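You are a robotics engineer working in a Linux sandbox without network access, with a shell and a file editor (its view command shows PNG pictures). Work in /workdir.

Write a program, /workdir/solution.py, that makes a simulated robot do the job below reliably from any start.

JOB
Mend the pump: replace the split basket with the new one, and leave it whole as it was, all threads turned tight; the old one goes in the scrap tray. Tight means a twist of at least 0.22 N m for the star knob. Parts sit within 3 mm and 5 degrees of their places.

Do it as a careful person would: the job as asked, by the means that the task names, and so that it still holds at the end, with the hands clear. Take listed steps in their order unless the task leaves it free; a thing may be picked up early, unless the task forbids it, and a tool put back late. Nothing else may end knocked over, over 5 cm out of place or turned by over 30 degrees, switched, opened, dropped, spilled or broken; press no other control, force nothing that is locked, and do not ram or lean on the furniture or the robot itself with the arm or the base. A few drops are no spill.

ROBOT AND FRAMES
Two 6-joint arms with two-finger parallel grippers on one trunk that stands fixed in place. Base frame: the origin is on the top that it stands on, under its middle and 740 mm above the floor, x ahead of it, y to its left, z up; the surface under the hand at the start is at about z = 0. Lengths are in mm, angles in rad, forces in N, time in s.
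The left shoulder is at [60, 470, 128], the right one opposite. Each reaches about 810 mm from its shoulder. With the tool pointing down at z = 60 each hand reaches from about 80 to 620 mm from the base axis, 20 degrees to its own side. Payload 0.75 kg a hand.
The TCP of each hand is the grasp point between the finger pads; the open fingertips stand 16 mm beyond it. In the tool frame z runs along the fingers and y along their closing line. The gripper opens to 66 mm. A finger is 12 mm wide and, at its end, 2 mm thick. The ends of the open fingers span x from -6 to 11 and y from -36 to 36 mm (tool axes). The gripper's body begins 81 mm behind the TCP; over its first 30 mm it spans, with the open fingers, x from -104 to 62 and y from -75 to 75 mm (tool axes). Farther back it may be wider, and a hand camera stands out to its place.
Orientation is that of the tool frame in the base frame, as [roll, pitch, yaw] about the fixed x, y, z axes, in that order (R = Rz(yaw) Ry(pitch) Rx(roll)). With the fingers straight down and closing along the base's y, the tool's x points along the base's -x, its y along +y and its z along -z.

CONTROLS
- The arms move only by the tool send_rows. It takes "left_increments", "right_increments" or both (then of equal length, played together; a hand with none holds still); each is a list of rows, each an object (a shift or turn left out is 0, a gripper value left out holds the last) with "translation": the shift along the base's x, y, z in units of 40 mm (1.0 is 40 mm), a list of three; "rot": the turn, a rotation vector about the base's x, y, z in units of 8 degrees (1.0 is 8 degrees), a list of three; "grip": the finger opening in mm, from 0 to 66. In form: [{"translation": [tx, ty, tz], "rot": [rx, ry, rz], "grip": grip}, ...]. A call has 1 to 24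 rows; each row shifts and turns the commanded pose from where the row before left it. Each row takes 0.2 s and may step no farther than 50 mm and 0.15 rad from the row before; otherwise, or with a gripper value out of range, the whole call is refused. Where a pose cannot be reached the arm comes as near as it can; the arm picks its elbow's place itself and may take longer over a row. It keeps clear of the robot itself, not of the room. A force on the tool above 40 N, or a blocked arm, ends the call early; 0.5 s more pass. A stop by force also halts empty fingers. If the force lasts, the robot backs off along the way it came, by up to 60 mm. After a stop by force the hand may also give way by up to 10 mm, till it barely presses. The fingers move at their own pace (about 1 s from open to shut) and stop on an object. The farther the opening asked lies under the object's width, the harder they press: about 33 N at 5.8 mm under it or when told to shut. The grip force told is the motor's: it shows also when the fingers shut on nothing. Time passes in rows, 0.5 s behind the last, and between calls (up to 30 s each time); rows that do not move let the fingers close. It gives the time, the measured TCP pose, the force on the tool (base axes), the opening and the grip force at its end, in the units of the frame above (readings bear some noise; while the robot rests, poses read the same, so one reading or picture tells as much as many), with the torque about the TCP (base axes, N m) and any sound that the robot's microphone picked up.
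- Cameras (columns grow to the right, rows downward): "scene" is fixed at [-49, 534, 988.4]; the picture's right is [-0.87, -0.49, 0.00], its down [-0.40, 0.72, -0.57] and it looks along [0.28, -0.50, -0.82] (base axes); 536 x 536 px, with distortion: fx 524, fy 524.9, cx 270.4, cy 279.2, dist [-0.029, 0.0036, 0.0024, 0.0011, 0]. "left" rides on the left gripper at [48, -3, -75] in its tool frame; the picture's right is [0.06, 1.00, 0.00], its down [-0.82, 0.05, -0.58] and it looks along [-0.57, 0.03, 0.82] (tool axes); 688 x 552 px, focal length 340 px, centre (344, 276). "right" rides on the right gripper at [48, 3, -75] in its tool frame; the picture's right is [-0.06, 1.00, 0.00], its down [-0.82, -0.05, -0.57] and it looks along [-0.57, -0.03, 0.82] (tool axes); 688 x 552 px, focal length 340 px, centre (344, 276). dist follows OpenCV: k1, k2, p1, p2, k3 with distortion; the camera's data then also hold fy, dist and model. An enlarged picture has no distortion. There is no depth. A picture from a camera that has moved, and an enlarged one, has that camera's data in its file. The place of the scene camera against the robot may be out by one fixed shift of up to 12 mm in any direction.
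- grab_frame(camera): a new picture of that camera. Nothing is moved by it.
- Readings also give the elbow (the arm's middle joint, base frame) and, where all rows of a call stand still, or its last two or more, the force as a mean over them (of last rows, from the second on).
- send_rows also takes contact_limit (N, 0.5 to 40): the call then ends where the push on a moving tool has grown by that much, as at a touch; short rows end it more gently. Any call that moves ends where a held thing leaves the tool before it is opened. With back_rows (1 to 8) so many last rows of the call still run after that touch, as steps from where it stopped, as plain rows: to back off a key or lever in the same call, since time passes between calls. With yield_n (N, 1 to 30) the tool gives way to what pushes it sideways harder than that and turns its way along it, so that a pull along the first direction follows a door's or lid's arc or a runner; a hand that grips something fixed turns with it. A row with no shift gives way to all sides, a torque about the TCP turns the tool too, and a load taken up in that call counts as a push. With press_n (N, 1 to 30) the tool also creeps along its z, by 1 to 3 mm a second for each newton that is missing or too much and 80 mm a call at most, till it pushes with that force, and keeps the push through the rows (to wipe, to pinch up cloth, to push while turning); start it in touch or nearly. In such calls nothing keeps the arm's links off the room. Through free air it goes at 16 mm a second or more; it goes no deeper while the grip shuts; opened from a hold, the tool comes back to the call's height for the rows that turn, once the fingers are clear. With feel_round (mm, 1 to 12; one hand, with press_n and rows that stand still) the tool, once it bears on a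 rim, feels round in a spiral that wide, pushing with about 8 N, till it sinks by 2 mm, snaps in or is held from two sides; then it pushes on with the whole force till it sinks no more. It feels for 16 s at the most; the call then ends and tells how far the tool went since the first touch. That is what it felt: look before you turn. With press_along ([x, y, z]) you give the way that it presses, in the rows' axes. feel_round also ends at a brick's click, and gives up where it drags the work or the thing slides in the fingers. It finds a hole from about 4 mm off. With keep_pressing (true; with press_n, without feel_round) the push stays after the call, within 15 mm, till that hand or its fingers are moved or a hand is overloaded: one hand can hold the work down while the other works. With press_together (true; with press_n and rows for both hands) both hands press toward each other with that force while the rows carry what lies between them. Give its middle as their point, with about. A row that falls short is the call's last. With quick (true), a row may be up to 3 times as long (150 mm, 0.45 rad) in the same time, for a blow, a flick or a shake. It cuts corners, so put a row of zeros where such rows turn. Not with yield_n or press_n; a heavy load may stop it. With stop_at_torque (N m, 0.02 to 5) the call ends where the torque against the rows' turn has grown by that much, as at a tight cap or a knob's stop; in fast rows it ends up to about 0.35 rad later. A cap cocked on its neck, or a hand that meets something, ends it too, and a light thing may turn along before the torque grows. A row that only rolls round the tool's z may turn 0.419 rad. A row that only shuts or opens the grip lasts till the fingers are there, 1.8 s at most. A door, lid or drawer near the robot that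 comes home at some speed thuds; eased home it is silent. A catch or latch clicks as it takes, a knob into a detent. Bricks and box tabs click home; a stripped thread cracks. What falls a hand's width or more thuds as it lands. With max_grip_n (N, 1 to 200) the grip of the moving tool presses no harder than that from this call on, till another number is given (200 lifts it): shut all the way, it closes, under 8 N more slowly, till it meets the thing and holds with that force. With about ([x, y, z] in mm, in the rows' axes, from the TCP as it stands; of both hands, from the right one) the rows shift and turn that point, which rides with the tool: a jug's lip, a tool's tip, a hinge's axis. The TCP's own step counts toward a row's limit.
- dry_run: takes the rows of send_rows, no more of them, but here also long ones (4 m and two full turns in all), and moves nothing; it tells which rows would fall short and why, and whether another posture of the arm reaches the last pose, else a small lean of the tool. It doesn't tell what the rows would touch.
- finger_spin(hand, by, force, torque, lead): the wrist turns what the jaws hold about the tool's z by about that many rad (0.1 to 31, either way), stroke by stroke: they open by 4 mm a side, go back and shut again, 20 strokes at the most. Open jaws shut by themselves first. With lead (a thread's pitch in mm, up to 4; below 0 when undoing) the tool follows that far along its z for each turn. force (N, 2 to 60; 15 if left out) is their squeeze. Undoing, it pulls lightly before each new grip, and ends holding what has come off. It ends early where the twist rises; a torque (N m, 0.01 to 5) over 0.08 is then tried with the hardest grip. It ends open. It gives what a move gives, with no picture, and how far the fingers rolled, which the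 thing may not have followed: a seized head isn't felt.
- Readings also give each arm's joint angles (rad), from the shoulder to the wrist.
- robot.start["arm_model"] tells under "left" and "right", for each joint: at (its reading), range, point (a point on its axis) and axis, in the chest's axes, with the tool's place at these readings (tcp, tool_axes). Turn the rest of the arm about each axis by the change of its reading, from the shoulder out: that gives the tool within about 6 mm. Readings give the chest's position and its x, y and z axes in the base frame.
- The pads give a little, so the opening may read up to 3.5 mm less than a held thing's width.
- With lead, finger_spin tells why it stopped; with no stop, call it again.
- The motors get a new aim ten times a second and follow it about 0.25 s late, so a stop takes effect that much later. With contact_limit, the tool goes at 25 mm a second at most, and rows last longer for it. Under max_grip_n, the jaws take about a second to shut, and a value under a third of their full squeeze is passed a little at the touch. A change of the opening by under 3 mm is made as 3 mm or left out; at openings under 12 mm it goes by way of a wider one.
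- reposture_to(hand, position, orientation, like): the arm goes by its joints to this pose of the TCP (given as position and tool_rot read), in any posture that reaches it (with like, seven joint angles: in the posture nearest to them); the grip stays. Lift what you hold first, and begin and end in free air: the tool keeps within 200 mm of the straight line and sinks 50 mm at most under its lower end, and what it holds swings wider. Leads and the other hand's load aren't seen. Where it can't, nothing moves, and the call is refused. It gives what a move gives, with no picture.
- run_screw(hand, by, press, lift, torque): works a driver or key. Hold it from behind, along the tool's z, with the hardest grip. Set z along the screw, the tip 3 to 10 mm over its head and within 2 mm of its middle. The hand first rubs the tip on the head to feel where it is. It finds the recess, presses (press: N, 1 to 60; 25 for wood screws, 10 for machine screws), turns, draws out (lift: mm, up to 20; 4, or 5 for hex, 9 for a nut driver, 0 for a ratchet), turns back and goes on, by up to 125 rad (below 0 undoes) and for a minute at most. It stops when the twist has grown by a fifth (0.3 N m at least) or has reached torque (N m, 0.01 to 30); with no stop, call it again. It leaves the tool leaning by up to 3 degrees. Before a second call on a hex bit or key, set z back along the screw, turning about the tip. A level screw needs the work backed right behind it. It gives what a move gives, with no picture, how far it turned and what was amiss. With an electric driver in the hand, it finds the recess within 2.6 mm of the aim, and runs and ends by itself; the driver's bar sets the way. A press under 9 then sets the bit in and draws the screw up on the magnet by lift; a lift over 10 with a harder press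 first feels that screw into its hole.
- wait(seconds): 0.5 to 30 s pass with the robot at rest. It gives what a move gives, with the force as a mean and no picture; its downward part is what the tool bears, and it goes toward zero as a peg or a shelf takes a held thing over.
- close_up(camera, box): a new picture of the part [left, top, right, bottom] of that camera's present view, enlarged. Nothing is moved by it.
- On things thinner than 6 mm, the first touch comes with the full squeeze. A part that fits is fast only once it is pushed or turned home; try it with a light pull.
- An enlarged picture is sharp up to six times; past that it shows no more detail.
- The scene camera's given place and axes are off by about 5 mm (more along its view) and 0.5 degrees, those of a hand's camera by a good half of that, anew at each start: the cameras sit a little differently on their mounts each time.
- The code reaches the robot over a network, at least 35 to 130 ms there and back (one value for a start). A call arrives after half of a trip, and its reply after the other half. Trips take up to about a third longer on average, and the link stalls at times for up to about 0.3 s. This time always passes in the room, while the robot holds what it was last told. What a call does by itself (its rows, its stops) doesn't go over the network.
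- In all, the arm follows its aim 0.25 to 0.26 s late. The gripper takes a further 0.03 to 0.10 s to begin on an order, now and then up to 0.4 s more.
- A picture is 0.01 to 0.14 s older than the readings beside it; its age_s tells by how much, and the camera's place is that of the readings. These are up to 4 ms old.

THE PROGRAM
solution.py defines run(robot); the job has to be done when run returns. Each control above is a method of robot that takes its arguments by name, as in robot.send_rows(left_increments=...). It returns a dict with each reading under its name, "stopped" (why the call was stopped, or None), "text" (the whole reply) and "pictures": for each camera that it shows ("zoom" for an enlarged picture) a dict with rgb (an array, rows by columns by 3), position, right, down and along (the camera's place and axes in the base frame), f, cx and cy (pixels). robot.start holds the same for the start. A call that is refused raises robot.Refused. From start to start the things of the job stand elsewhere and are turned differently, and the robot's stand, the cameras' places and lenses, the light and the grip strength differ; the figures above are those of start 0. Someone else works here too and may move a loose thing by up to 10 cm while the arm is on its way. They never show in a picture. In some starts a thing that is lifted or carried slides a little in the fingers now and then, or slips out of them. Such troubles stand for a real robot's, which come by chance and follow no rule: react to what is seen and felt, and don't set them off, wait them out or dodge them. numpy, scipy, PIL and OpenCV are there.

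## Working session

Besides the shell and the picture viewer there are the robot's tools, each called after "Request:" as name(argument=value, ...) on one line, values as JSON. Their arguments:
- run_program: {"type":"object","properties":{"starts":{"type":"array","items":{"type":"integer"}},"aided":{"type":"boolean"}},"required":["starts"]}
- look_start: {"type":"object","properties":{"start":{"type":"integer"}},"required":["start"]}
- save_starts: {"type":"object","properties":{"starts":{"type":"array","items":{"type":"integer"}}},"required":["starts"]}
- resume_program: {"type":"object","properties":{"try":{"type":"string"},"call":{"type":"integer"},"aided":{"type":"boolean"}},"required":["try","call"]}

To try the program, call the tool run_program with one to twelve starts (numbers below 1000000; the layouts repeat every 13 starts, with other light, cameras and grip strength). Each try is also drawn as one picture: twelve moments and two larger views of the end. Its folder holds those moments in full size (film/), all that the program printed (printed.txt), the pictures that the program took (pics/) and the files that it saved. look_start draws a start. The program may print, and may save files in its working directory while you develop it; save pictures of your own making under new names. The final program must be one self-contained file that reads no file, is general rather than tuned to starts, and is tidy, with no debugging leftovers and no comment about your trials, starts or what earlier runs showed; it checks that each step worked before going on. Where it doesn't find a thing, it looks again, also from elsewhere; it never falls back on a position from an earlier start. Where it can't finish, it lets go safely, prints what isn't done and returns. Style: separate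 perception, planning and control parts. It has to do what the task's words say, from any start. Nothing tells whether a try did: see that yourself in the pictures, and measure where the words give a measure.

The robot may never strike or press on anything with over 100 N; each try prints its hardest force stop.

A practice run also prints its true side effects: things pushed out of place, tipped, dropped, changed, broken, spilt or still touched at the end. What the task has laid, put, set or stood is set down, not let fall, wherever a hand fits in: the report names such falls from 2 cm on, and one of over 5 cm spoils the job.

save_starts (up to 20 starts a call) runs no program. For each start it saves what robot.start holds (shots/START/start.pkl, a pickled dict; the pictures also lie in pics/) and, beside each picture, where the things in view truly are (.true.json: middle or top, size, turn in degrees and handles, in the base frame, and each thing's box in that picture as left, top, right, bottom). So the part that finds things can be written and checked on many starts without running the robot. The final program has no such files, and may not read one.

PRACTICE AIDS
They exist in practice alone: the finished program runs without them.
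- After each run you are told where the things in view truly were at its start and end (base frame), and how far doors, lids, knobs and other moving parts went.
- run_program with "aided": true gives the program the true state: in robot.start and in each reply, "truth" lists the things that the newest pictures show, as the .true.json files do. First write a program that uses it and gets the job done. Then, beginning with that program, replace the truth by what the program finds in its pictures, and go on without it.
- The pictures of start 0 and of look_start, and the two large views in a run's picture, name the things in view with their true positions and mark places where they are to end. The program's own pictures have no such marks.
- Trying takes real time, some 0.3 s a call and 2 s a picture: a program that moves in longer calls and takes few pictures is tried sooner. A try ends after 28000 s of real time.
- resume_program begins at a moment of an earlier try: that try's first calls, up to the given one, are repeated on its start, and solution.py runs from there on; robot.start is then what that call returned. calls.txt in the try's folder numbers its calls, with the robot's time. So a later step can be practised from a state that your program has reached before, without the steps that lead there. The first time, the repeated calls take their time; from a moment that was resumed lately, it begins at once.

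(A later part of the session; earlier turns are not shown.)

```bash
cd /workdir && cat src/f_error.py src/f_world.py src/g_kin.py
```

```text
# =============================================================================
# Perception: where a hand truly is
# =============================================================================


class HandError:
    """Learns how far the true tool pose lies from the one the motors read.

    A Gaussian process over the joint angles: joint offsets, sag under the arm's own
    weight and under a load, a shift of the whole frame, and a small local remainder.
    """

    def __init__(self, chain):
        self.chain = chain
        self.postures, self.bases = [], np.zeros((0, 30))
        self.errors, self.weights, self.gram = np.zeros(0), np.zeros(0), np.zeros((0, 0))

    def basis(self, q, load):
        tool, jacobian, weight = self.chain.tool(q), self.chain.jacobian(q), self.chain.burden(q)
        frame = np.eye(6)
        frame[:3, 3:] = np.cross(np.eye(3), tool[:3, 3] - self.chain.shoulder).T
        own = np.kron(np.eye(2), tool[:3, :3])
        return np.hstack([jacobian * 1.6 * DEG,
                          jacobian * weight * [0, 1 / 700, 1 / 400, 1 / 100, 1 / 100, 0] * 0.6 * DEG,
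                          jacobian * -jacobian[2] * load / 2000 * 0.5 * DEG,
                          frame * [5, 5, 2, 0.2 * DEG, 0.2 * DEG, 0.5 * DEG],
                          own * [0.7, 0.7, 0.7, 0.3 * DEG, 0.3 * DEG, 0.3 * DEG]])

    def local(self, q, postures):
        distance = (((q - np.reshape(postures, (-1, 6))) / [0.3, 0.3, 0.4, 0.5, 0.4, 1.0]) ** 2).sum(1)
        return np.kron(np.exp(-0.5 * distance), spread(0.8, 0.8, 0.8, 0.2, 0.2, 0.2))

    def covariances(self, q, load):
        """Of the error at q with itself and with the errors that have been seen."""
        basis = self.basis(q, load)
        return basis @ basis.T + self.local(q, q), basis @ self.bases.T + self.local(q, self.postures)

    def at(self, q, load):
        """The error at q, as a nudge about the TCP."""
        return self.covariances(q, load)[1] @ self.weights

    def doubt(self, q, load):
        own, shared = self.covariances(q, load)
        return own - shared @ np.linalg.solve(self.gram, shared.T)

    def learn(self, q, load, error, noise):
        own, shared = self.covariances(q, load)
        self.gram = np.block([[self.gram, shared.T], [shared, own + noise]])
        self.postures.append(q)
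        self.bases = np.vstack([self.bases, self.basis(q, load)])
        self.errors = np.r_[self.errors, error]
        self.weights = np.linalg.solve(self.gram, self.errors)


# =============================================================================
# Perception: what is where
# =============================================================================

ROBOT = (cylinder(55, 0, 80) + joined(cylinder(32, z, z + 80, (-0.3 * (z - 20), 0)) for z in range(80, 720, 80))
         + joined(cylinder(102, 0, 20, (x, y)) + cylinder(68, 0, 170, (x, y)) + box((-140, y - 45, 0), (0, y + 45, 75))
                  for x, y in SHOULDERS))
NO_GO = ROBOT + box((-900, 690, -100), (900, 990, 990)) + box((-900, -990, -100), (900, -690, 990))   # with what lies past its sides


class World:
    """The pump, the loose parts and the table, in the base frame."""

    def __init__(self):
        self.pump = None
        self.table = Table()
        self.knobs = [Part("star knob", STAR_KNOB, upright(0, y, KNOB_Z)) for y in (STUD_Y, -STUD_Y)]
        self.bar = Part("clamp bar", CLAMP_BAR, upright(0, 0, BAR_Z, TURN / 4))
        self.lid = Part("strainer lid", STRAINER_LID, upright(0, 0, LID_Z))
        self.old = Part("split basket", STRAINER_BASKET, upright(0, 0, BASKET_Z))
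        self.new = Part("new basket", STRAINER_BASKET, self.old.seat)
        self.tray = Part("scrap tray", SCRAP_TRAY)
        self.parts = self.knobs + [self.bar, self.lid, self.old, self.new, self.tray]
        for part in self.knobs + [self.bar, self.lid, self.old]:
            part.mount = part.seat

    def frame_of(self, part):
        return part.frame if part.mount is None else self.pump @ part.mount

    def twins(self, part):
        """The frames of the other parts that look like a part."""
        frames = [self.frame_of(other) for other in self.parts if other.kind is part.kind and other is not part]
        return [frame for frame in frames if frame is not None]

    def landing_areas(self, part, centre, half):
        """Where a part may have fallen, up to half mm from centre: onto the table, the pot or its own seat."""
        pot = self.pump[:3, 3]
        levels = (RIM_Z + 6, part.seat[2, 3]) if length((centre - pot)[:2]) < half + 110 else ()
        return [(centre * (1, 1, 0), half)] + [(pot + UP * z, 110) for z in levels]

    def note_landing(self, part, frame):
        """Take in that a part is at frame, on its seat or not; a knob on its stud can only be level."""
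        mount = inverse(self.pump) @ frame
        part.frame, part.mount = frame, None
        if length((mount - part.seat)[:2, 3]) < 12 and mount[2, 3] > part.seat[2, 3] - 12 and lean_of(mount) < 18 * DEG:
            level = upright(*part.seat[:2, 3], mount[2, 3], yaw_of(mount))
            part.frame, part.mount = None, level if part.kind is STAR_KNOB else mount

    def pump_shape(self, but=None):
        """The pump with the parts that show on it, in its own frame."""
        shut = self.lid.mount is not None
        shown = [part for part in self.parts if part.mount is not None and part is not but
                 and not (shut and part.kind is STRAINER_BASKET)]
        return joined([PUMP] + [OPEN_POT] * (not shut) + [part.kind.shape.placed(part.mount) for part in shown])

    def loose(self, but=()):
        """The things that stand on the table."""
        return joined(part.kind.shape.placed(part.frame) for part in self.parts if part.frame is not None and part not in but)

    def things(self, *but):
        """Everything that stands about, but for the given parts."""
        pump = [] if self.pump is None else [self.pump_shape(but[0] if but else None).placed(self.pump)]
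        return joined(pump + [self.loose(but)])

    def taken(self, part):
        """What leaves no room for a part on the table: the other things and the places kept for them; the baskets take turns."""
        others = [other for other in self.parts if other is not part and {other.kind, part.kind} != {STRAINER_BASKET}]
        return joined([self.things(part), ROBOT] + [other.kind.shape.placed(other.berth) for other in others if other.berth is not None])

# =============================================================================
# Planning: what an arm can reach
# =============================================================================

DOWN = np.diag([-1.0, 1.0, -1.0])
OPEN = 66.0


def pointing(heading, tilt):
    """Tool axes with the fingers leaning from straight down toward heading, closing across it."""
    return turn_z(heading) @ turn_y(-tilt) @ DOWN


class Chain:
    """One arm's links.  Angles: waist, shoulder, elbow bend, forearm roll, wrist bend, wrist roll."""

    def __init__(self, start, side):
        model = start["arm_model"][side]
        points = np.array(model["point"]) + start["chest position"]
        tcp = np.array(model["tcp"]) + start["chest position"]
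        self.shoulder = points[1]
        self.upper, self.fore, self.hand = (length(points[3] - points[1]), length(points[5] - points[3]),
                                            length(tcp - points[5]))
        used = [0, 1, 3, 4, 5, 6]
        zero = self.angles(pose(tcp, Rotation.from_matrix(np.array(model["tool_axes"]).T).as_matrix()))
        zero = (zero - np.array(model["at"])[used]) * [0, 1, 1, 0, 1, 0]
        self.low, self.high = np.array(model["range"])[used].T + zero

    def wrist_offset(self, tool):
        return tool[:3, 3] - self.hand * tool[:3, 2] - self.shoulder

    def angles(self, tool):
        offset = self.wrist_offset(tool)
        span = min(length(offset), self.upper + self.fore - 1.2)
        bend = math.acos(max(-1.0, (span ** 2 - self.upper ** 2 - self.fore ** 2) / (2 * self.upper * self.fore)))
        shoulder = (math.atan2(math.hypot(offset[0], offset[1]), offset[2])
                    - math.atan2(self.fore * math.sin(bend), self.upper + self.fore * math.cos(bend)))
        rest = (turn_z(bearing(offset)) @ turn_y(shoulder + bend)).T @ tool[:3, :3]
        return np.array([bearing(offset), shoulder, bend, math.atan2(rest[1, 2], rest[0, 2]),
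                         math.acos(np.clip(rest[2, 2], -1, 1)), math.atan2(rest[2, 1], -rest[2, 0])])

    def links(self, q):
        """Joint axes, points on them, and the tool's pose."""
        waist = turn_z(q[0])
        fore = waist @ turn_y(q[1] + q[2])
        rolled = fore @ turn_z(q[3])
        axes = rolled @ turn_y(q[4]) @ turn_z(q[5])
        elbow = self.shoulder + self.upper * (waist @ turn_y(q[1]))[:, 2]
        wrist = elbow + self.fore * fore[:, 2]
        return (np.array([UP, waist[:, 1], waist[:, 1], fore[:, 2], rolled[:, 1], axes[:, 2]]),
                np.array([self.shoulder, self.shoulder, elbow, wrist, wrist, wrist]),
                pose(wrist + self.hand * axes[:, 2], axes))

    def tool(self, q):
        return self.links(q)[2]

    def jacobian(self, q):
        axes, points, tool = self.links(q)
        return np.vstack([np.cross(axes, tool[:3, 3] - points).T, axes.T])

    def allowed(self, q):
        """The nearest angles that are safely inside the joints' ranges."""
        return np.clip(q, np.maximum(self.low + 0.015, [-4, -4, 0.12, -4, -4, -4]), self.high - 0.015)

    def burden(self, q):
        """A measure of the torque that the arm's own weight puts on each joint."""
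        axes, points, tool = self.links(q)
        masses = (points[1:4] + [points[2], points[3], tool[:3, 3]]) / 2
        levers = [(masses[first:] - point).sum(0) for first, point in zip((3, 0, 1, 2, 2, 3), points)]
        return (np.cross(levers, -UP) * axes).sum(1)

    def elbow_room(self, q):
        """How much farther the elbow may swing out beside or behind the shoulder, where a wall may stand."""
        x, y = self.upper * math.sin(q[1]) * turn_z(q[0])[:2, 0]
        return min(110 - y * np.sign(self.shoulder[1]), 160 + x)

    def ease(self, tool):
        """How well a pose is within reach: 1 is comfortable, below 0 is out of reach."""
        q = self.angles(tool)
        span = length(self.wrist_offset(tool))
        return min(1.0, (self.upper + self.fore - 4 - span) / 30, (span - 220) / 60, (q[4] - 0.35) / 0.3,
                   (min((q - self.low).min(), (self.high - q).min()) - 0.08) / 0.15, (self.elbow_room(q) - 10) / 40)
```

```bash
cd /workdir && cat src/h_plan.py
```

```text
# =============================================================================
# Planning: holds, places and routes.  A hold is a part's pose in the tool's frame.
# =============================================================================

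APPROACH = 35.0     # the straight way into a grasp, along the fingers
MARGIN = 25.0       # what the hand keeps clear of things by, where it can
LEAST_GAP = 10.0
LEAST_EASE = 0.3
LEAST_SWING = 45 * DEG
ANYWHERE, SEAT, TRAY_PLACE = "table", "seat", "tray"


@lru_cache
def hand_points(opening):
    """Points on the fingers, the gripper's body and the wrist, in the tool's frame."""
    shape = box((-30, -75, -125), (30, 75, -81)) + box((-104, -35, -135), (70, 35, -81)) + cylinder(42, -230, -125)
    shape += box((35, -25, -81), (70, 25, -62))
    for low_x, high_x, thick, low_z, high_z in ((-6, 11, 4, 4, 16), (-15, 16, 17, -20, 4), (-29, 21, 36, -81, -20)):
        shape += box((low_x, opening / 2, low_z), (high_x, opening / 2 + thick, high_z))
        shape += box((low_x, -opening / 2 - thick, low_z), (high_x, -opening / 2, high_z))
    return shape.skin(26)


def opening_for(part):
    return part.width + 17


def pad_of(kind):
    """The point of the tool that takes a part's handle; a knob's is on the wrist's axis."""
    return np.array([0.0 if kind is STAR_KNOB else 2.5, 0.0, kind.depth])


def grasp_of(kind, frame, axes):
    """The tool pose, with these axes, that takes a part at frame by its handle."""
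    return pose(transform(frame, UP * kind.handle) - axes @ pad_of(kind), axes)


def hold_for(kind, heading, tilt):
    return inverse(grasp_of(kind, np.eye(4), pointing(heading, tilt)))


def usual_holds(part, outward, on_pump):
    """Holds on a standing part; outward is the heading, in its frame, away from the arm."""
    on_stud = on_pump and part.kind is STAR_KNOB
    turns = (0,) if on_stud else (0, -30, 30, -60, 60, -90, 90)
    headings = (0.0, math.pi) if part.flat else [outward + turn * DEG for turn in turns]
    return [hold_for(part.kind, heading, tilt * DEG) for heading in headings for tilt in range(0, 41, 2 if on_stud else 4)]


def rescue_holds(part):
    """Holds from all round on a fallen part, in which the hand stays over what the part lies on."""
    frame, hand = part.frame, hand_points(opening_for(part))
    floor = transform(frame, part.kind.whole.skin(8))[:, 2].min()
    headings = (0.0, math.pi) if part.flat else bearing(-frame[2, :3]) + np.arange(12) * TURN / 12
    steps = int(np.clip(lean_of(frame) / DEG - 14, 40, 64) / 8)
    holds = [hold_for(part.kind, heading, step * 8 * DEG) for heading in headings for step in range(-steps, steps + 1)]
    return [hold for hold in holds if transform(frame @ inverse(hold), hand)[:, 2].min() > floor + 2]


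def backed(tool, distance=APPROACH):
    return shifted(tool, -distance * tool[:3, 2])


def level_axes(tool):
    """Upright axes with y under the fingers' closing line."""
    return turn_z(bearing(tool[:3, 1]) - TURN / 4)


def hangs_straight(axes):
    return -axes[2, 2] > math.cos(3 * DEG)


def lift_for(part, on_pump):
    """How far a part goes straight up from its place before it is free."""
    if not on_pump:
        return 60.0 if part.kind is STRAINER_BASKET else 40.0
    return (RIM_Z + 28 if part.kind is STRAINER_BASKET else STUD_TOP + 13) - part.seat[2, 3]


@dataclass
class Carry:
    """A way to take a part: with which arm, how held, to which goal, and to which spot if it is to change hands there."""
    cost: float
    side: str
    hold: np.ndarray
    goal: str
    relay: np.ndarray = None


class Planner:
    def __init__(self, world, chains):
        self.world, self.chains = world, chains

    # --- single poses ---

    def rest_pose(self, side, swing=0.0, radius=240.0):
        """Up and out of the way, swung by so much toward the middle."""
        shoulder = self.chains[side].shoulder
        heading = -math.copysign(swing, shoulder[1])
        return pose(shoulder * (1, 1, 0) + turn_z(heading) @ (radius, 0, 345), pointing(heading, 5 * DEG))

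    def look_poses(self, side, point, distance):
        """Poses from which the hand's camera sees point clear of the fingers, from about that far if it can."""
        chain, things = self.chains[side], self.world.things()
        heading, obstacles, hand = bearing(point - chain.shoulder), things + NO_GO, hand_points(OPEN)
        for farther in (0, 50, 100, 160, -50):
            sight = np.array([48, 0, -75]) + (distance + farther) * np.array([-math.sin(15 * DEG), 0, math.cos(15 * DEG)])
            for tilt in range(0, 61, 5):
                axes = pointing(heading, tilt * DEG)
                tool = pose(point - axes @ sight, axes)
                points = transform(tool, hand)
                if chain.ease(tool) > 0.6 and min(obstacles.gap(points).min(), self.world.table.clearance(points).min()) > MARGIN:
                    yield tool
                    break

    def raised(self, side, tool, rise):
        """The tool pose so much higher, leaning outward as far as its reach demands, or None."""
        chain = self.chains[side]
        axis = np.cross(tool[:3, 3] - chain.shoulder, UP)
        for lean in range(0, 31, 5):
            higher = nudge(np.r_[UP * rise, axis / length(axis) * lean * DEG], tool[:3, 3]) @ tool
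            if chain.ease(higher) > LEAST_EASE:
                return higher
        return None

    def swing(self, side, frame, axes):
        """How far the tool can turn either way, from these axes, about a knob on its stud."""
        if hangs_straight(axes):
            return 2.6
        top = levelled(frame, KNOB_Z + THREAD)
        for turn in range(80, 0, -5):
            if all(self.chains[side].ease(grasp_of(STAR_KNOB, top, turn_z(s * turn * DEG) @ axes)) > 0.55 for s in (-1, 1)):
                return turn * DEG
        return 0.0

    # --- holds and places ---

    def strain(self, side, part, frame, hold, on_pump, obstacles):
        """How awkward it is to have a part so held at frame; None where it can't be done, with less to spare once it is held."""
        chain, tool, held = self.chains[side], frame @ inverse(hold), self.world.frame_of(part) is None
        ease = min(chain.ease(t) for t in (tool, shifted(tool, UP * lift_for(part, on_pump)), backed(tool)))
        if ease < (0 if held else LEAST_EASE):
            return None
        if on_pump and part.kind is STAR_KNOB and not held and self.swing(side, frame, tool[:3, :3]) < LEAST_SWING:
            return None
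        hand = hand_points(opening_for(part))
        points, tips = transform(tool, hand), hand[:, 2] >= -30
        gap = min((obstacles.gap(points) + LEAST_GAP * tips * part.fallen).min(), points[~tips, 2].min(),
                  PUMP.gap(within(self.world.pump, points[~tips])).min())
        if gap < (4 if held else LEAST_GAP):
            return None
        q = chain.angles(tool)
        return (14 * (1 - ease) + 3 * abs(q[5]) + 6 * abs(q[3]) + max(0.0, MARGIN - gap)
                + 0.3 * max(0.0, -self.world.table.clearance(points).min()))

    def obstacles_for(self, part, on_pump):
        """What the whole hand has to keep clear of at a part; on the pump, the fingertips may come near that."""
        return NO_GO + (self.world.loose([part]) if on_pump else self.world.things(part))

    def holds(self, side, part, frame, on_pump):
        """The holds in which an arm can take a part at frame, as (cost, hold), best first."""
        obstacles, outward = self.obstacles_for(part, on_pump), bearing(frame[:3, 3] - self.chains[side].shoulder)
        found = []
        for hold in rescue_holds(part) if part.fallen else usual_holds(part, outward - yaw_of(frame), on_pump):
            strain = self.strain(side, part, frame, hold, on_pump, obstacles)
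            if strain is not None:
                tilt = math.acos(min(1.0, -hold[2, 2], -(frame @ inverse(hold))[2, 2])) / DEG
                found.append((strain + tilt * (2 if part.kind is STAR_KNOB else 0.7), hold))
        return sorted(found, key=lambda option: option[0])

    def facing(self, side, position, hold, turns):
        """Frames at position in which the hand points outward, but for the turns (degrees)."""
        outward = bearing(position - self.chains[side].shoulder) - bearing(-hold[0, :3])
        return [upright(*position, outward + turn * DEG) for turn in turns]

    def spots(self, side, part):
        """Bare places on the table for a part, as (cost, position), best first."""
        world, radius = self.world, np.abs(part.kind.shape.edges[:, :2]).max()
        reach = 0.5 * radius if part.kind is CLAMP_BAR else radius
        places = world.table.grid[::5, ::5].reshape(-1, 3)
        room = np.minimum(world.table.room(places), world.taken(part).gap(places + UP * 10) - 15) - reach
        out = np.linalg.norm((places - self.chains[side].shoulder)[:, :2], axis=1)
        excess = [(70 - room) / 2.5, (120 - places[:, 0]) / 8, (np.abs(places[:, 1]) - 430) / 12,
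                  (130 - ROBOT.gap(places + UP * 150)) / 4]
        cost = np.abs(out - 360) / 12 + np.linalg.norm(places - world.pump[:3, 3], axis=1) / 60 + np.maximum(excess, 0).sum(0)
        order = [i for i in np.argsort(cost) if room[i] > 14 and 190 < out[i] < 640]
        return [(cost[i], places[i]) for i in order]

    def with_room(self, part, frames):
        """Those of the frames at which a part stands on bare table, clear of everything else."""
        skin = part.kind.shape.skin() * (1, 1, 0)
        points = np.array([transform(frame, skin) for frame in frames])
        free = (self.world.table.room(points).min(1) > 12) & (self.world.taken(part).gap(points + UP * 10).min(1) > 28)
        return [frame for frame, is_free in zip(frames, free) if is_free]

    def places(self, side, part, hold, goal):
        """Where a held part can go, as (cost, frame), best first."""
        world, kind = self.world, part.kind
        obstacles = self.obstacles_for(part, goal == SEAT)
        if goal == SEAT:
            seat = world.pump @ part.seat
            if kind is STAR_KNOB:
                groups = [[(0.0, frame) for frame in self.facing(side, seat[:3, 3], hold, (0,))]]
            else:
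                turns = (0, 180) if kind.flat else range(0, 360, 30)
                groups = [[(0.0 if turn == 0 else 4.0 if kind.flat else 25.0, seat @ upright(0, 0, 0, turn * DEG)) for turn in turns]]
        elif goal == TRAY_PLACE:
            groups = [[(abs(x) + abs(y), frame) for x in (0, -12, 12) for y in (0, -12, 12) for frame in
                       self.facing(side, transform(world.tray.frame, (x, y, TRAY_FLOOR)), hold, range(-90, 91, 30))]]
        else:
            if world.old.mount is not None:
                obstacles += BASKET.placed(world.tray.frame)
            spots = ([] if part.berth is None else [(0.0, part.berth[:3, 3])]) + self.spots(side, part)[:150]
            groups = ([(cost, frame) for frame in self.with_room(part, self.facing(side, spot, hold, range(-90, 91, 30)))]
                      for cost, spot in spots)
        found = []
        for group in groups:
            strains = [(cost, frame, self.strain(side, part, frame, hold, goal == SEAT, obstacles)) for cost, frame in group]
            found += [(cost + strain, frame) for cost, frame, strain in strains if strain is not None]
            if len(found) > 25:
                break
        return sorted(found, key=lambda option: option[0])

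    def direct(self, part, frame, on_pump, goal, sides):
        """The best way to bring a part from frame to goal in one hold, or None."""
        best = None
        for side in sides:
            for cost, hold in self.holds(side, part, frame, on_pump)[:2 if goal == ANYWHERE and not part.fallen else None]:
                if best is not None and cost >= best.cost:
                    break
                places = self.places(side, part, hold, goal)
                if places:
                    total = cost + places[0][0] * (0.5 if goal == ANYWHERE else 1.0)
                    if best is None or total < best.cost:
                        best = Carry(total, side, hold, goal)
        return best

    def carry(self, part, goal):
        """The best way to bring a part to goal, or None; it is first stood on the table if it has fallen or has to change hands."""
        frame, on_pump, goal = self.world.frame_of(part), part.mount is not None, ANYWHERE if part.fallen else goal
        best = self.direct(part, frame, on_pump, goal, self.chains)
        if goal == ANYWHERE or (best is not None and best.cost < 55):
            return best
        for second in self.chains:
            onward = self.direct(part, self.world.pump @ part.seat if goal == SEAT else self.world.tray.frame, goal == SEAT, goal, [second])
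            if onward is None:
                continue
            for first in self.chains:
                relay = self.relay(part, frame, on_pump, first, second, goal)
                if relay is not None and (best is None or relay.cost < best.cost):
                    best = relay
        return best

    def relay(self, part, frame, on_pump, first, second, goal):
        """A spot to which one arm can bring a part and from which the second can take it to goal, or None."""
        holds, obstacles = self.holds(first, part, frame, on_pump)[:8], self.obstacles_for(part, False)
        shoulders = [self.chains[side].shoulder for side in (first, second)]
        spots = sorted(self.spots(first, part), key=lambda s: s[0] / 4 + max(length(s[1] - p) for p in shoulders) / 10)
        for _, spot in spots[:40 if holds else 0]:
            for place in self.with_room(part, [upright(*spot, turn * DEG) for turn in range(0, 360, 30)]):
                strains = [(cost, hold, self.strain(first, part, place, hold, False, obstacles)) for cost, hold in holds]
                ways = [(cost + strain, hold) for cost, hold, strain in strains if strain is not None]
                onward = self.direct(part, place, False, goal, [second]) if ways else None
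                if onward is not None:
                    cost, hold = min(ways, key=lambda way: way[0])
                    return Carry(30 + max(cost, onward.cost), first, hold, ANYWHERE, place)
        return None

    def keep_berths(self):
        """Keep places on the table for the baskets that change hands and for the parts that come off; tells whether all got one."""
        world = self.world
        for part in world.parts:
            part.berth = None
        for part, goal in [(world.old, TRAY_PLACE), (world.new, SEAT)] + [(part, ANYWHERE) for part in [world.lid, world.bar] + world.knobs]:
            way = self.carry(part, goal)
            if way is None:
                return False
            part.berth = self.places(way.side, part, way.hold, goal)[0][1] if goal == ANYWHERE else way.relay
        return True

    # --- routes ---

    def route(self, side, start, goal, points, obstacles):
        """Tool poses between which the arm can go by its joints from start to goal, or None.

        points are those of the hand and its load, in the tool's frame.
        """
        chain = self.chains[side]

        def gaps(q):
            """From the known things and from the unknown areas; and where the tool is."""
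            _, joints, tool = chain.links(q)
            cloud = transform(tool, points)
            forearm = np.linspace(joints[2], joints[3], 7)
            known = min(obstacles.gap(cloud).min(), obstacles.gap(forearm).min() - 40, cloud[:, 2].min() + 8, chain.elbow_room(q))
            return np.array([known, self.world.table.clearance(cloud).min()]), tool[:3, 3]

        nodes = [start, goal]
        for end in (start, goal):
            nodes += [self.raised(side, end, rise) for rise in (40, 90, 150, 220, 300) if end[2, 3] + rise < 520]
            for rise in (0, 70):
                nodes += [self.raised(side, shifted(end, turn_z(turn * DEG) @ (100, 0, 0)), rise) for turn in range(0, 360, 45)]
        nodes = [node for node in nodes if node is not None]
        postures = np.array([chain.angles(node) for node in nodes])
        ends = [gaps(q) for q in postures[:2]]

        def toll(q):
            """What it costs to pass through a posture that comes near things."""
            room, place = gaps(q)
            near_ends = [at_end - (1.5, 20) + np.array([0.3, 0.15]) * length(place - end) for at_end, end in ends]
            due = np.min([(MARGIN, 10)] + near_ends, axis=0)
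            return np.inf if room[0] < min(due[0], LEAST_GAP) else np.maximum(due - room, 0) @ (300, 15)

        lengths = np.linalg.norm((postures[:, None] - postures) * [400, 450, 350, 100, 150, 30], axis=-1) + 60
        costs, checked = lengths + [toll(q) for q in postures], set()
        while True:
            before = dijkstra(costs, indices=0, return_predecessors=True)[1]
            if before[1] < 0:
                return None
            order = [1]
            while order[0] != 0:
                order.insert(0, before[order[0]])
            legs = [leg for leg in zip(order, order[1:]) if leg not in checked]
            if not legs:
                return [nodes[i] for i in order[1:]]
            a, b = legs[0]
            costs[a, b] += max(map(toll, np.linspace(postures[a], postures[b], 3 + int(lengths[a, b] / 22))[1:-1]))
            checked.add((a, b))
```

```bash
cd /workdir && cat src/k_arm.py
```

```text
# =============================================================================
# Control: one arm
# =============================================================================


class Mishap(Exception):
    """Something went wrong that another try may put right."""


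class Failure(Exception):
    """The job can't go on."""


class Friction:
    """Learns where each joint comes to rest against its aim.

    A Kalman filter for each joint: an offset, a sag under the arm's weight, and the
    slack by which the joint trails its aim in the direction in which it last moved.
    """

    SIZE = np.array([1.2, 3.0, 2.0, 1.3, 1.5, 1.3]) / 1000   # scatter of a joint's stopping place, rad

    def __init__(self):
        self.state = np.array([[0, 0, 3], [4, 12, 19], [2, 3, 6], [0, 0, 3], [0, 0, 4], [0, 0, 3.5]]) / 1000
        self.doubt = np.array([np.diag((size * np.array([1.5, 1.5, 1.5])) ** 2) for size in self.SIZE])

    @staticmethod
    def terms(burden, way):
        return np.c_[np.ones(6), burden / 500, -way]

    def lag(self, burden, way):
        return (self.state * self.terms(burden, way)).sum(1)

    def learn(self, burden, way, miss, travel):
        """Take in by how much a move missed; after a long one the joints' swing has a part in that."""
        self.doubt[:, 0, 0] += self.SIZE ** 2 * (0.06 + 0.3 * min(travel, 1.0))
        self.doubt[:, 2, 2] += self.SIZE ** 2 * 0.02
        for joint in np.flatnonzero(way):
            terms = self.terms(burden, way)[joint]
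            shared = self.doubt[joint] @ terms
            gain = shared / (terms @ shared + (self.SIZE[joint] * min(1 + 12 * travel, 6)) ** 2)
            self.state[joint] += gain * np.clip(miss[joint], -0.015, 0.015)
            self.doubt[joint] -= np.outer(gain, shared)


class Arm:
    """Moves one arm in true poses, making up for its joints' friction and its pose error."""

    def __init__(self, robot, side):
        self.robot, self.side = robot, side
        self.chain = Chain(robot.start, side)
        self.error = HandError(self.chain)
        self.friction = Friction()
        self.reply = robot.start
        self.mount = inverse(self.read) @ View(robot.start["pictures"][side]).frame   # of the camera
        self.samples = [robot.start["pictures"][side]]
        self.aim = None     # the commanded pose, while it is known
        self.load = 0.0     # weight in the hand, N

    # --- readings ---

    def reading(self, name):
        return self.reply[f"{self.side}_{name}"]

    @property
    def read(self):
        return pose(self.reading("position"), Rotation.from_euler("xyz", self.reading("tool_rot")).as_matrix())

    @property
    def q(self):
        return self.chain.angles(self.read)

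    @property
    def opening(self):
        return self.reading("gripper_width")

    @property
    def twist(self):
        """The torque that the hand exerts about its fingers' direction."""
        return -float(self.read[:3, 2] @ self.reading("torque"))

    @property
    def tool(self):
        """The true pose of the tool, as well as it is known."""
        read = self.read
        return nudge(self.error.at(self.q, self.load), read[:3, 3]) @ read

    def to_read(self, tool):
        """What the motors read when the tool truly is at this pose."""
        read = tool
        for _ in range(3):
            error = self.error.at(self.chain.angles(read), self.load)
            read = pose(tool[:3, 3] - error[:3], rotation(-error[3:]) @ tool[:3, :3])
        return read

    # --- commands ---

    def send(self, steps, grip=None, **options):
        """Play pose steps as rows, after a row that sets the grip; tells whether a torque limit ended them."""
        rows = [{"translation": [float(v) for v in step[:3] / 40], "rot": [float(v) for v in step[3:] / (8 * DEG)]}
                for step in steps]
        if grip is not None:
            rows.insert(0, {"grip": float(grip)})
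        for step in steps:
            self.aim = nudge(step, self.aim[:3, 3]) @ self.aim
        for first in range(0, len(rows), 24):
            try:
                self.reply = self.robot.send_rows(**{f"{self.side}_increments": rows[first:first + 24]}, **options)
            except self.robot.Refused as refusal:
                self.aim = None
                raise Mishap(str(refusal)) from refusal
            stopped, short = self.reply["stopped"], any("out of reach" in key for key in self.reply)
            if stopped or short:
                self.aim = None
                if stopped and "stop_at_torque" in options and "torque" in stopped:
                    return True
                if stopped and "arm on something" in stopped:
                    raise Failure(f"the {self.side} arm is blocked")
                raise Mishap(stopped or f"the {self.side} arm fell short")
        return False

    def sync(self):
        """Give the arm an absolute aim where it is, if its commanded pose is not known."""
        if self.aim is None:
            self.aim = self.chain.tool(self.q - self.friction.lag(self.chain.burden(self.q), np.zeros(6)))
            angles = Rotation.from_matrix(self.aim[:3, :3]).as_euler("xyz")
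            with suppress(self.robot.Refused):
                self.reply = self.robot.reposture_to(hand=self.side, position=self.aim[:3, 3].tolist(),
                                                     orientation=angles.tolist(), like=list(self.reading("joint angles")))

    def drive(self, postures, free=True, **options):
        """Go through joint angles, one set a row, each joint's aim leading it by its slack; like send.

        The lead is taken out at the end, or the joints would creep on. Their friction is
        learnt from where they end, unless the way may not be free and they got stuck.
        """
        self.sync()
        begin = due = self.q
        aims, way = [], np.zeros(6)
        for wanted in postures:
            moves = np.abs(wanted - due) > 0.0006
            way, due = np.where(moves, np.sign(wanted - due), way), np.where(moves, wanted, due)
            aims.append(due - self.friction.lag(self.chain.burden(due), way))
        burden, before, steps = self.chain.burden(due), self.aim, []
        for aim in aims + aims[-1:] * 2 + [due - self.friction.lag(burden, np.zeros(6))]:
            after = self.chain.tool(self.chain.allowed(aim))
            step = difference(after, before)
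            parts = math.ceil(max(length(step[:3]) / 48, length(step[3:]) / 0.145, 1e-9))
            steps += [step / parts] * parts
            before = after
        if self.send(steps, **options):
            return True
        miss = self.q - due
        if free and np.abs(miss).max() > 0.04:
            self.aim = None
        elif free or length(miss[1:3]) < 0.5 * length((due - begin)[1:3]):
            self.friction.learn(burden, way, miss, length((due - begin)[1:3]))
        return False

    @staticmethod
    def shares(change, pace):
        """How far along a move each row ends, with a soft start and stop."""
        count = max(1, math.ceil(1.3 * max(length(change[:3]) / pace, length(change[3:]) / min(0.14, pace / 150))))
        shares = np.arange(1, count + 1) / count
        return shares - 0.05 * np.sin(TURN * shares)

    def glide(self, goal, pace=12.0, free=True):
        """Move the tool straight to a true pose, at most pace mm a row."""
        begin = self.read
        change = difference(self.to_read(goal), begin)
        self.drive([self.chain.angles(nudge(change * share, begin[:3, 3]) @ begin) for share in self.shares(change, pace)], free)

    def sweep(self, goals, pace=38.0):
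        """Go by the joints through true poses."""
        postures = [self.q]
        for goal in goals:
            begin, end = postures[-1], self.chain.angles(self.to_read(goal))
            change = self.chain.jacobian((begin + end) / 2) @ (end - begin)
            postures += [begin + (end - begin) * share for share in self.shares(change, pace)]
        self.drive(postures[1:])

    def trim(self, goal, point=(0, 0, 0), free=True):
        """Make a small move to a true pose, with most care for a point of the tool.

        A big joint that has little to do stays put and the wrist makes up for it.
        """
        q = self.q
        wanted = self.chain.angles(self.to_read(goal)) - q
        held = np.abs(wanted) < [0.003, 0.004, 0.003, 0, 0, 0]
        jacobian = self.chain.jacobian(q)
        jacobian[:3] += np.cross(jacobian[3:].T, goal[:3, :3] @ point).T
        jacobian *= np.array([1, 1, 0.3, 50, 50, 90])[:, None]
        change = np.zeros(6)
        change[~held] = np.linalg.lstsq(jacobian[:, ~held], jacobian @ wanted, rcond=0.02)[0]
        self.drive([q + change / 2, q + change], free)

    def is_at(self, goal, within, point=(0, 0, 0)):
        """Whether a point of the tool is within so many mm of its place sideways, and the rest near enough."""
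        tool = self.tool
        miss, turn = transform(goal, point) - transform(tool, point), difference(goal, tool)[3:]
        return (length(miss[:2]) < within and abs(miss[2]) < within + 1.2
                and abs(turn[2]) < within / 90 and length(turn[:2]) < (0.6 + within / 2) * DEG)

    def settle(self, goal, within=1.0, point=(0, 0, 0), tries=6):
        """Creep up to a true pose."""
        for _ in range(tries):
            if self.is_at(goal, within, point):
                return
            if length(goal[:3, 3] - self.tool[:3, 3]) > 8:
                self.glide(goal)
            else:
                self.trim(goal, point)

    def relax(self):
        """Stop pressing."""
        self.drive([self.q], free=False)

    def roll(self, angle, pace=0.41, **options):
        """Turn the wrist alone about the tool's z; tells whether a torque limit ended that."""
        self.sync()
        count = max(1, math.ceil(abs(angle) / pace))
        return self.send([np.r_[0, 0, 0, self.aim[:3, 2] * angle / count]] * count, **options)

    def orbit(self, pivot, angle, pace, press, **options):
        """Turn the tool, aiming press mm too low, clockwise about the vertical through pivot; like roll."""
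        begin, change = shifted(self.tool, -UP * press), np.r_[0, 0, 0, -UP * angle]
        tools = [nudge(change * share, pivot) @ begin for share in self.shares(change, 150 * pace)]
        return self.drive([self.chain.angles(self.to_read(tool)) for tool in tools], False, **options)

    def grip(self, opening, force=200):
        self.send([], grip=opening, max_grip_n=force)
        return self.opening

    # --- camera ---

    def picture(self):
        return self.robot.grab_frame(camera=self.side)["pictures"][self.side]

    def view(self):
        """A new picture from the hand's camera, with the fingers masked out."""
        tool = self.tool
        view = View(self.picture(), tool @ self.mount)
        mask_fingers(view, tool, self.opening)
        return view

    def calibrate(self):
        """Find how the camera sits on the hand, with one more picture of the open fingers; tells whether that worked."""
        self.samples.append(self.picture())
        mount = camera_mount(self.samples, self.mount)
        if mount is not None:
            self.mount = mount
        return mount is not None

    def match(self, view, shape, frame, drift, others=()):
        """Fit an upright shape in the hand's picture.

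        drift (mm, degrees) is how far the thing may lie from frame on its level. Gives the
        fit and the covariances of the hand's error and of the drift, about the TCP.
        """
        pivot = self.tool[:3, 3]
        own = self.error.doubt(self.q, self.load) + spread(0.3, 0.3, 0.3, 0.1, 0.1, 0.1)
        lever = np.eye(6)
        lever[:3, 3:] = np.cross(np.eye(3), pivot - frame[:3, 3]).T
        loose = lever @ spread(drift[0], drift[0], 0, 0, 0, drift[1]) @ lever.T
        depth = max(80.0, view.project(transform(frame, shape.edges[:, :3].mean(0)))[1])
        radius = 1000 * math.sqrt(np.trace(own[3:, 3:])) + 1000 * math.sqrt(np.trace((own + loose)[:3, :3]) / 3) / depth
        return search_shape(view, shape, frame, 2 * own + loose, pivot, others, int(np.clip(radius, 9, 120))), own, loose

    def locate(self, view, shape, frame, drift, others=()):
        """The frame of an upright shape in the hand's picture, or None where it isn't within the drift.

        What is seen is shared between the thing's place and the hand's error, and the
        view's own pose is corrected.
        """
        tool = self.tool
        fit, own, loose = self.match(view, shape, frame, drift, others)
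        if not fit.is_good(0.55):
            return None
        noise = np.linalg.inv(fit.information / 3 + np.linalg.inv(100 * (own + loose))) + spread(0.15, 0.15, 0.15, 0.05, 0.05, 0.05)
        seen = difference(fit.frame @ inverse(frame) @ tool, tool)
        share = np.linalg.solve(own + loose + noise, seen)
        if seen @ share > 40:
            return None
        self.error.learn(self.q, self.load, difference(frame @ inverse(fit.frame) @ tool, self.read), noise + loose)
        view.frame = self.tool @ self.mount
        return levelled(nudge(loose @ share, tool[:3, 3]) @ frame, frame[2, 3])
```

```bash
cd /workdir && cat src/m_hand.py
```

```text
# =============================================================================
# Control: what one hand does with its camera and its fingers
# =============================================================================

NUDGED, MOVED, GUESSED = (1.5, 0.5), (12.0, 5.0), (25.0, 6.0)   # how far a thing may be off: mm, degrees
FIRM, STRONG, MEDIUM, LIGHT, FAINT = 200, 20, 12, 8, 2          # grips, N
SNUG, TIGHT = 0.14, 0.42                                        # twists on a knob, N m


def fit_part(view, kind, frame, doubt, pivot, others=(), radius=15):
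    """Fit a part whose pose is roughly known; a knob may be turned any way."""
    turns = (0, -20, 20) if kind is STAR_KNOB else (0,)
    return best_of([search_shape(view, kind.shape, frame @ upright(0, 0, 0, turn * DEG), doubt, pivot, others, radius)
                    for turn in turns])


class Hand:
    def __init__(self, arm, world, planner):
        self.arm, self.side, self.world, self.planner = arm, arm.side, world, planner
        self.part = self.hold = None    # what is held, and its pose in the tool's frame

    # --- going ---

    def points(self):
        """Points on the hand and its load, in the tool's frame."""
        load = [] if self.part is None else [transform(self.hold, self.part.kind.shape.skin())]
        return np.vstack([hand_points(self.arm.opening)] + load)

    def way_to(self, goal):
        return self.planner.route(self.side, self.arm.tool, goal, self.points(), self.world.things() + NO_GO)

    def travel(self, goal):
        """Go to a pose, clear of everything."""
        route = self.way_to(goal)
        if not route:
            raise Mishap(f"the {self.side} hand has no clear way")
        self.arm.sweep(route)

    def rest(self, swing=0.0):
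        goal = self.planner.rest_pose(self.side, swing)
        if length(difference(goal, self.arm.tool) * [1, 1, 1, 200, 200, 200]) > 45:
            self.travel(goal)

    def look_at(self, point, distance):
        for goal in self.planner.look_poses(self.side, point, distance):
            route = self.way_to(goal)
            if route:
                self.arm.sweep(route)
                return self.view()
        raise Mishap(f"the {self.side} hand can't get a look")

    # --- seeing ---

    def view(self):
        """A new picture, from which the hold of a held part is corrected."""
        view = self.arm.view()
        if self.part is not None:
            self.see_hold(view)
        return view

    def see_hold(self, view):
        tool, kind = self.arm.tool, self.part.kind
        if self.arm.opening < kind.width - 6:
            raise Mishap(f"the {self.part.name} slipped out of the fingers")
        axes = np.kron(np.eye(2), (tool @ self.hold)[:3, :3] @ level_axes(inverse(self.hold)))
        doubt = axes @ spread(0.6 if kind is CLAMP_BAR else 2.5, 0.5, 3, 1, 4, 1) @ axes.T
        if kind is STAR_KNOB:
            doubt += spread(0, 0, 0, 2, 2, 12)
        fit = fit_part(view, kind, tool @ self.hold, doubt, transform(tool @ self.hold, UP * kind.handle), radius=30)
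        if fit.is_good(0.5):
            self.hold = inverse(tool) @ fit.frame
        return fit.is_good(0.5)

    def in_the_way(self, part=None):
        """What may hide a loose part, or else the pump, as (shape, frame) pairs."""
        things = self.world.loose() if part is None else self.world.things(part)
        held = [] if self.part is None else [(self.part.kind.shape, self.arm.tool @ self.hold)]
        return [(things, np.eye(4))] + held

    def see_pump(self, view, drifts=(NUDGED,), guess=None, but=None):
        """Correct the pump's place; tells whether the picture shows it."""
        for drift in drifts:
            frame = self.arm.locate(view, self.world.pump_shape(but), self.world.pump if guess is None else guess,
                                    drift, self.in_the_way())
            if frame is not None:
                self.world.pump = frame
                return True
        return False

    def see_loose(self, view, part, drift=MOVED, guess=None):
        """Correct the place of a part that is not on its seat; tells whether the picture shows it."""
        if guess is None and part.fallen:
            fit = fit_freely(view, part.kind, part.frame, self.in_the_way(part), 60)
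            frame = fit.frame if fit.is_good(0.55) else None
        else:
            frame = self.arm.locate(view, part.kind.shape, part.frame if guess is None else guess, drift, self.in_the_way(part))
        if frame is not None:
            part.frame = frame
        return frame is not None

    def see_mount(self, view, part, doubt):
        """Correct where a part sits on the pump; tells whether the picture shows it."""
        frame = self.world.frame_of(part)
        others = [(self.world.pump_shape(part), self.world.pump)]
        fit = fit_part(view, part.kind, frame, doubt, transform(frame, UP * part.kind.handle), others)
        if fit.is_good(0.55):
            part.mount = inverse(self.world.pump) @ fit.frame
        return fit.is_good(0.55)

    def see_closely(self, part):
        """Correct the place of a part that is under the hand."""
        view = self.view()
        if part.mount is None:
            seen = self.see_loose(view, part, (4.0, 2.0))
        else:
            self.see_pump(view)
            seen = self.see_mount(view, part, spread(1.5, 1.5, 1, 0.3, 0.3, 12 if part.kind is STAR_KNOB else 1))
        if not seen:
            raise Mishap(f"the {part.name} is not where it was")

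    # --- taking ---

    def reach(self, part, hold):
        """Put the open fingers round a part; gives the tool's axes there."""
        arm, world, kind = self.arm, self.world, part.kind
        grasp = world.frame_of(part) @ inverse(hold)
        arm.grip(opening_for(part))
        self.travel(backed(grasp))
        self.see_closely(part)
        frame = world.frame_of(part)
        grasp = frame @ inverse(hold) if part.flat else grasp_of(kind, frame, grasp[:3, :3])
        arm.settle(backed(grasp), 3.0, tries=2)
        for _ in range(2):
            arm.glide(grasp, 8)
            if arm.tool[2, 3] < grasp[2, 3] + 6:
                break
        else:
            raise Mishap(f"the fingers met something at the {part.name}")
        arm.settle(grasp, 1.0, pad_of(kind), tries=4)
        return grasp[:3, :3]

    def clasp(self, part, force):
        """Shut the fingers on a part; gives the hold."""
        hold = inverse(self.arm.tool) @ self.world.frame_of(part)
        if not part.kind.width - 4.5 <= self.arm.grip(0, force) <= part.width + 4.5:
            raise Mishap(f"the fingers missed the {part.name}")
        return shifted(hold, (0, -transform(hold, UP * part.kind.handle)[1], 0))

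    def adopt(self, part, hold):
        self.part, self.hold, self.arm.load = part, hold, part.kind.weight
        part.frame, part.mount, part.tight = None, None, False

    def lift(self, height, guarded):
        """Draw the held part straight up; where guarded, bit by bit, letting go if it is caught."""
        arm, name = self.arm, self.part.name
        start = arm.tool
        for rise in (7, 16, 28) if guarded else ():
            arm.glide(shifted(start, UP * rise), 5, free=False)
            if arm.tool[2, 3] < start[2, 3] + rise - 9:
                arm.glide(start, 5, free=False)
                self.let_go()
                raise Mishap(f"the {name} is caught")
        arm.glide(shifted(start, UP * height), 10)

    def take(self, part, hold):
        on_pump, raised = part.mount is not None, self.world.frame_of(part)[2, 3] > RIM_Z / 2
        axes = self.reach(part, hold)
        if on_pump and part.kind is STAR_KNOB:
            Knobwork(self, part, axes).unscrew()
        else:
            self.adopt(part, self.clasp(part, FIRM))
            self.lift(lift_for(part, on_pump), on_pump or raised)
        self.view()

    def come_clear(self, part):
        """Get away from the work on a part after a mishap, with the part if it is still held."""
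        arm = self.arm
        if self.part is not None and arm.grip(0, FIRM) < part.kind.width - 6:
            self.let_go()
        if self.part is None:
            arm.grip(OPEN)
            if arm.tool[2, 3] < 300:
                self.withdraw()
            return
        frame = arm.tool @ self.hold
        on_pump = length((frame - self.world.pump @ part.seat)[:2, 3]) < 40
        rise = (part.seat[2, 3] if on_pump else 0.0) + lift_for(part, on_pump) - frame[2, 3]
        if rise > 5:
            self.lift(rise, on_pump and rise > 28)
        self.view()

    # --- putting ---

    def over(self, frame, height):
        """The tool pose that holds the part so high over frame."""
        return shifted(frame, UP * height) @ inverse(self.hold)

    def height_over(self, frame):
        return (self.arm.tool @ self.hold)[2, 3] - frame[2, 3]

    def lower(self, frame, beyond):
        """Lower the held part toward frame, and up to beyond mm past it, till it bears; gives its height over frame."""
        height = aim = self.height_over(frame)
        while aim > -beyond and height - aim < 4 + np.clip(height - 1, 0, 3):
            aim = min(aim, height + 2) - 3
            self.arm.glide(self.over(frame, aim), 4, free=False)
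            height = self.height_over(frame)
        return height

    def let_go(self):
        """Open the fingers; gives where the part was."""
        frame, part = self.arm.tool @ self.hold, self.part
        self.arm.relax()
        self.arm.grip(min(OPEN, max(self.arm.opening + 16, opening_for(part))))
        self.part, self.hold, self.arm.load, part.trail = None, None, 0.0, frame[:3, 3]
        return frame

    def withdraw(self):
        self.arm.glide(backed(self.arm.tool))

    def hover(self, places, on_pump):
        """Carry the held part to over the first of the places to which there is a way; gives that one."""
        for frame in places[:12]:
            route = self.way_to(self.over(frame, lift_for(self.part, on_pump) + (0 if on_pump else frame[2, 3])))
            if route:
                self.arm.sweep(route)
                return frame
        raise Mishap(f"the {self.side} hand can't get to a place for the {self.part.name}")

    def set_down(self, frame):
        """Stand the held part on the table or in the tray."""
        part = self.part
        self.view()
        self.arm.glide(self.over(frame, 12))
        if not -14 < self.lower(frame, 22) < 10:
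            self.world.table.rule_out(frame[:3, 3])
            raise Mishap(f"the {part.name} finds no stand there")
        part.frame = levelled(self.let_go(), frame[2, 3])
        self.withdraw()

    def fit_on(self, frame):
        """Put the held part on the pump."""
        arm, world, part, kind = self.arm, self.world, self.part, self.part.kind
        mount = shifted(inverse(world.pump) @ frame, UP * THREAD * (kind is STAR_KNOB))
        self.see_pump(self.view(), (NUDGED, MOVED))
        for offset in ((0, 0), (1, 0), (-1, 0), (0, 0), (2, 0), (-2, 0), (0, 1), (0, -1), (1, 1), (-1, -1), (1, -1), (-1, 1)):
            arm.settle(self.over(world.pump @ mount, self.height_over(world.pump @ mount)), 3.0, tries=1)
            arm.glide(self.over(world.pump @ mount, kind.entry + 5), 8)
            self.see_pump(self.view())
            frame = shifted(world.pump @ mount, level_axes(arm.tool)[:, :2] @ offset * 1.4 * kind.play)
            arm.settle(self.over(frame, kind.entry + 3), 0.7 * kind.play, self.hold[:3, 3])
            if self.lower(frame, 8) < min(4.0, 0.6 * kind.entry):
                part.mount = mount
                if kind is not STAR_KNOB:
                    self.let_go()
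                    return self.withdraw()
                if Knobwork(self, part, arm.tool[:3, :3]).takes_thread():
                    return self.screw_home(part, True)
        raise Mishap(f"the {part.name} does not go into its place")

    def screw_home(self, knob, on_thread):
        """Screw down a knob that is on its stud; if it turns out not to be on the thread, it is left in the hand."""
        holds = self.planner.holds(self.side, knob, self.world.frame_of(knob), True)
        if not holds:
            raise Mishap("the star knob is out of reach")
        work = Knobwork(self, knob, self.reach(knob, holds[0][1]))
        if on_thread or not work.comes_off():
            work.screw()
            self.withdraw()


class Knobwork:
    """A hand at a knob on its stud.  Its turn counts clockwise from above, from the tool axes of the grasp."""

    def __init__(self, hand, knob, axes):
        self.hand, self.arm, self.world, self.knob, self.axes = hand, hand.arm, hand.world, knob, axes
        self.swing = hand.planner.swing(hand.side, self.world.frame_of(knob), axes)
        self.unseen = 0.0   # how far the knob has been turned since the last look at it

    @property
    def turn(self):
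        return wrap(bearing(self.axes[:, 1]) - bearing(self.arm.tool[:3, 1]))

    def grasp(self, turn):
        return grasp_of(STAR_KNOB, self.world.frame_of(self.knob), turn_z(-turn) @ self.axes)

    def spin(self, turn, pace=0.41, press=0.0, **options):
        """Bring the hand round the knob's axis to a turn; tells whether a torque limit ended that."""
        if hangs_straight(self.axes):
            return self.arm.roll(turn - self.turn, pace, **options)
        return self.arm.orbit(self.world.frame_of(self.knob)[:3, 3], turn - self.turn, pace, press, **options)

    def look(self):
        """Correct the pump's place by the knob's, and the knob's height where the count of its turns is clearly wrong."""
        knob, before = self.knob, self.knob.mount
        if not self.hand.see_mount(self.hand.view(), knob, spread(1.5, 1.5, 2, 0.1, 0.1, 12)):
            raise Mishap("the star knob is not where it was")
        shift = self.world.pump[:3, :3] @ (knob.mount - before)[:3, 3]
        self.world.pump = shifted(self.world.pump, shift * (1, 1, 0))
        knob.mount = upright(*before[:2, 3], before[2, 3] + shift[2] * (abs(shift[2]) > 2.5), yaw_of(knob.mount))
        self.unseen = 0.0

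    def regrip(self, turn):
        """Let go and bring the open fingers round to a turn."""
        self.spin(turn, grip=opening_for(self.knob))
        if self.unseen > 1.5 * TURN:
            self.look()
        self.arm.settle(self.grasp(turn), 1.3, tries=3)

    def stroke(self, turn, force, limit, pace=0.41, press=0.0):
        """Grip the knob and go to a turn, or till the twist has grown by limit; gives the angle and whether it has."""
        knob, before = self.knob, self.turn
        stiff = self.spin(turn, pace, press, grip=0, max_grip_n=force, stop_at_torque=limit)
        if abs(self.arm.opening - STAR_KNOB.width) > 4.5:
            raise Mishap("the fingers missed the star knob")
        angle = self.turn - before
        height = np.clip(knob.mount[2, 3] - angle * PITCH / TURN, KNOB_Z, KNOB_Z + THREAD)
        knob.mount = levelled(knob.mount @ upright(0, 0, 0, -angle), height)
        centred = length((self.arm.tool - self.grasp(self.turn))[:2, 3]) < 3
        self.unseen += abs(angle) if centred else math.inf
        return abs(angle), stiff

    def comes_off(self):
        """Draw the knob up with a grip too faint to lift the pump; tells whether it is still in the fingers then."""
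        hand, arm, knob = self.hand, self.arm, self.knob
        start, hold = arm.tool, hand.clasp(knob, FAINT)
        with suppress(Mishap):
            arm.glide(shifted(start, UP * 27), 5, free=False)
        if arm.tool[2, 3] > start[2, 3] + 21 and arm.opening > STAR_KNOB.width - 3:
            hand.adopt(knob, hold)
            arm.grip(0, FIRM)
            return True
        arm.grip(opening_for(self.knob))
        self.unseen = math.inf
        return False

    def takes_thread(self):
        """Start the held knob, which is pressed on its stud, on the thread; where it doesn't take, it is held over it."""
        self.hand.part = None
        self.stroke(0.6, FIRM, TIGHT, 0.2, 2.0)
        self.arm.relax()
        return not self.comes_off()

    def unscrew(self):
        """Turn the knob off its stud, never letting go of it where it may be free; ends holding it."""
        left, unsure = (KNOB_Z + THREAD - self.knob.mount[2, 3]) / PITCH * TURN + 0.8, 1.6
        if left < 1.5 * TURN and self.comes_off():
            return
        turned = 0.0
        while turned < 2.5 * THREAD / PITCH * TURN:
            start, last = min(left, self.swing), left < max(self.swing, unsure + 0.2)
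            self.regrip(start)
            angle, stiff = self.stroke(0.0 if last else max(-self.swing, start - left + unsure),
                                       *((STRONG, 2.0) if turned < 2 else (LIGHT, TIGHT)))
            turned, left = turned + max(angle, 0.5), left - angle
            if last or stiff:
                if self.comes_off():
                    return
                left = max(left, 1.3)
        raise Mishap("the star knob does not come off")

    def screw(self):
        """Turn the knob down its thread and tighten it."""
        turned = 0.0
        while turned < 1.6 * THREAD / PITCH * TURN:
            self.regrip(-self.swing)
            left = (self.knob.mount[2, 3] - KNOB_Z) / PITCH * TURN
            angle, stiff = self.stroke(self.swing, MEDIUM, SNUG, 0.41 if left > 2 * self.swing + 0.5 else 0.11)
            turned += max(angle, 0.5)
            if (stiff or self.arm.twist > SNUG) and self.tighten():
                self.knob.tight = True
                return
        raise Mishap("the star knob does not go tight")

    def tighten(self):
        """Turn the knob slowly, grip by grip, till it stands the twist that is due; gives up if it still runs freely."""
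        arm = self.arm
        self.unseen = math.inf
        for _ in range(6):
            self.regrip(0.0)
            arm.grip(0, FIRM)
            twists = [0.0]
            while len(twists) <= 10 and twists[-1] < TIGHT:
                arm.roll(0.03)
                twists.append(arm.twist)
            if len(twists) <= 7:
                arm.grip(opening_for(self.knob))
                return True
            if max(twists[-3:]) < SNUG:
                break
        return False
```

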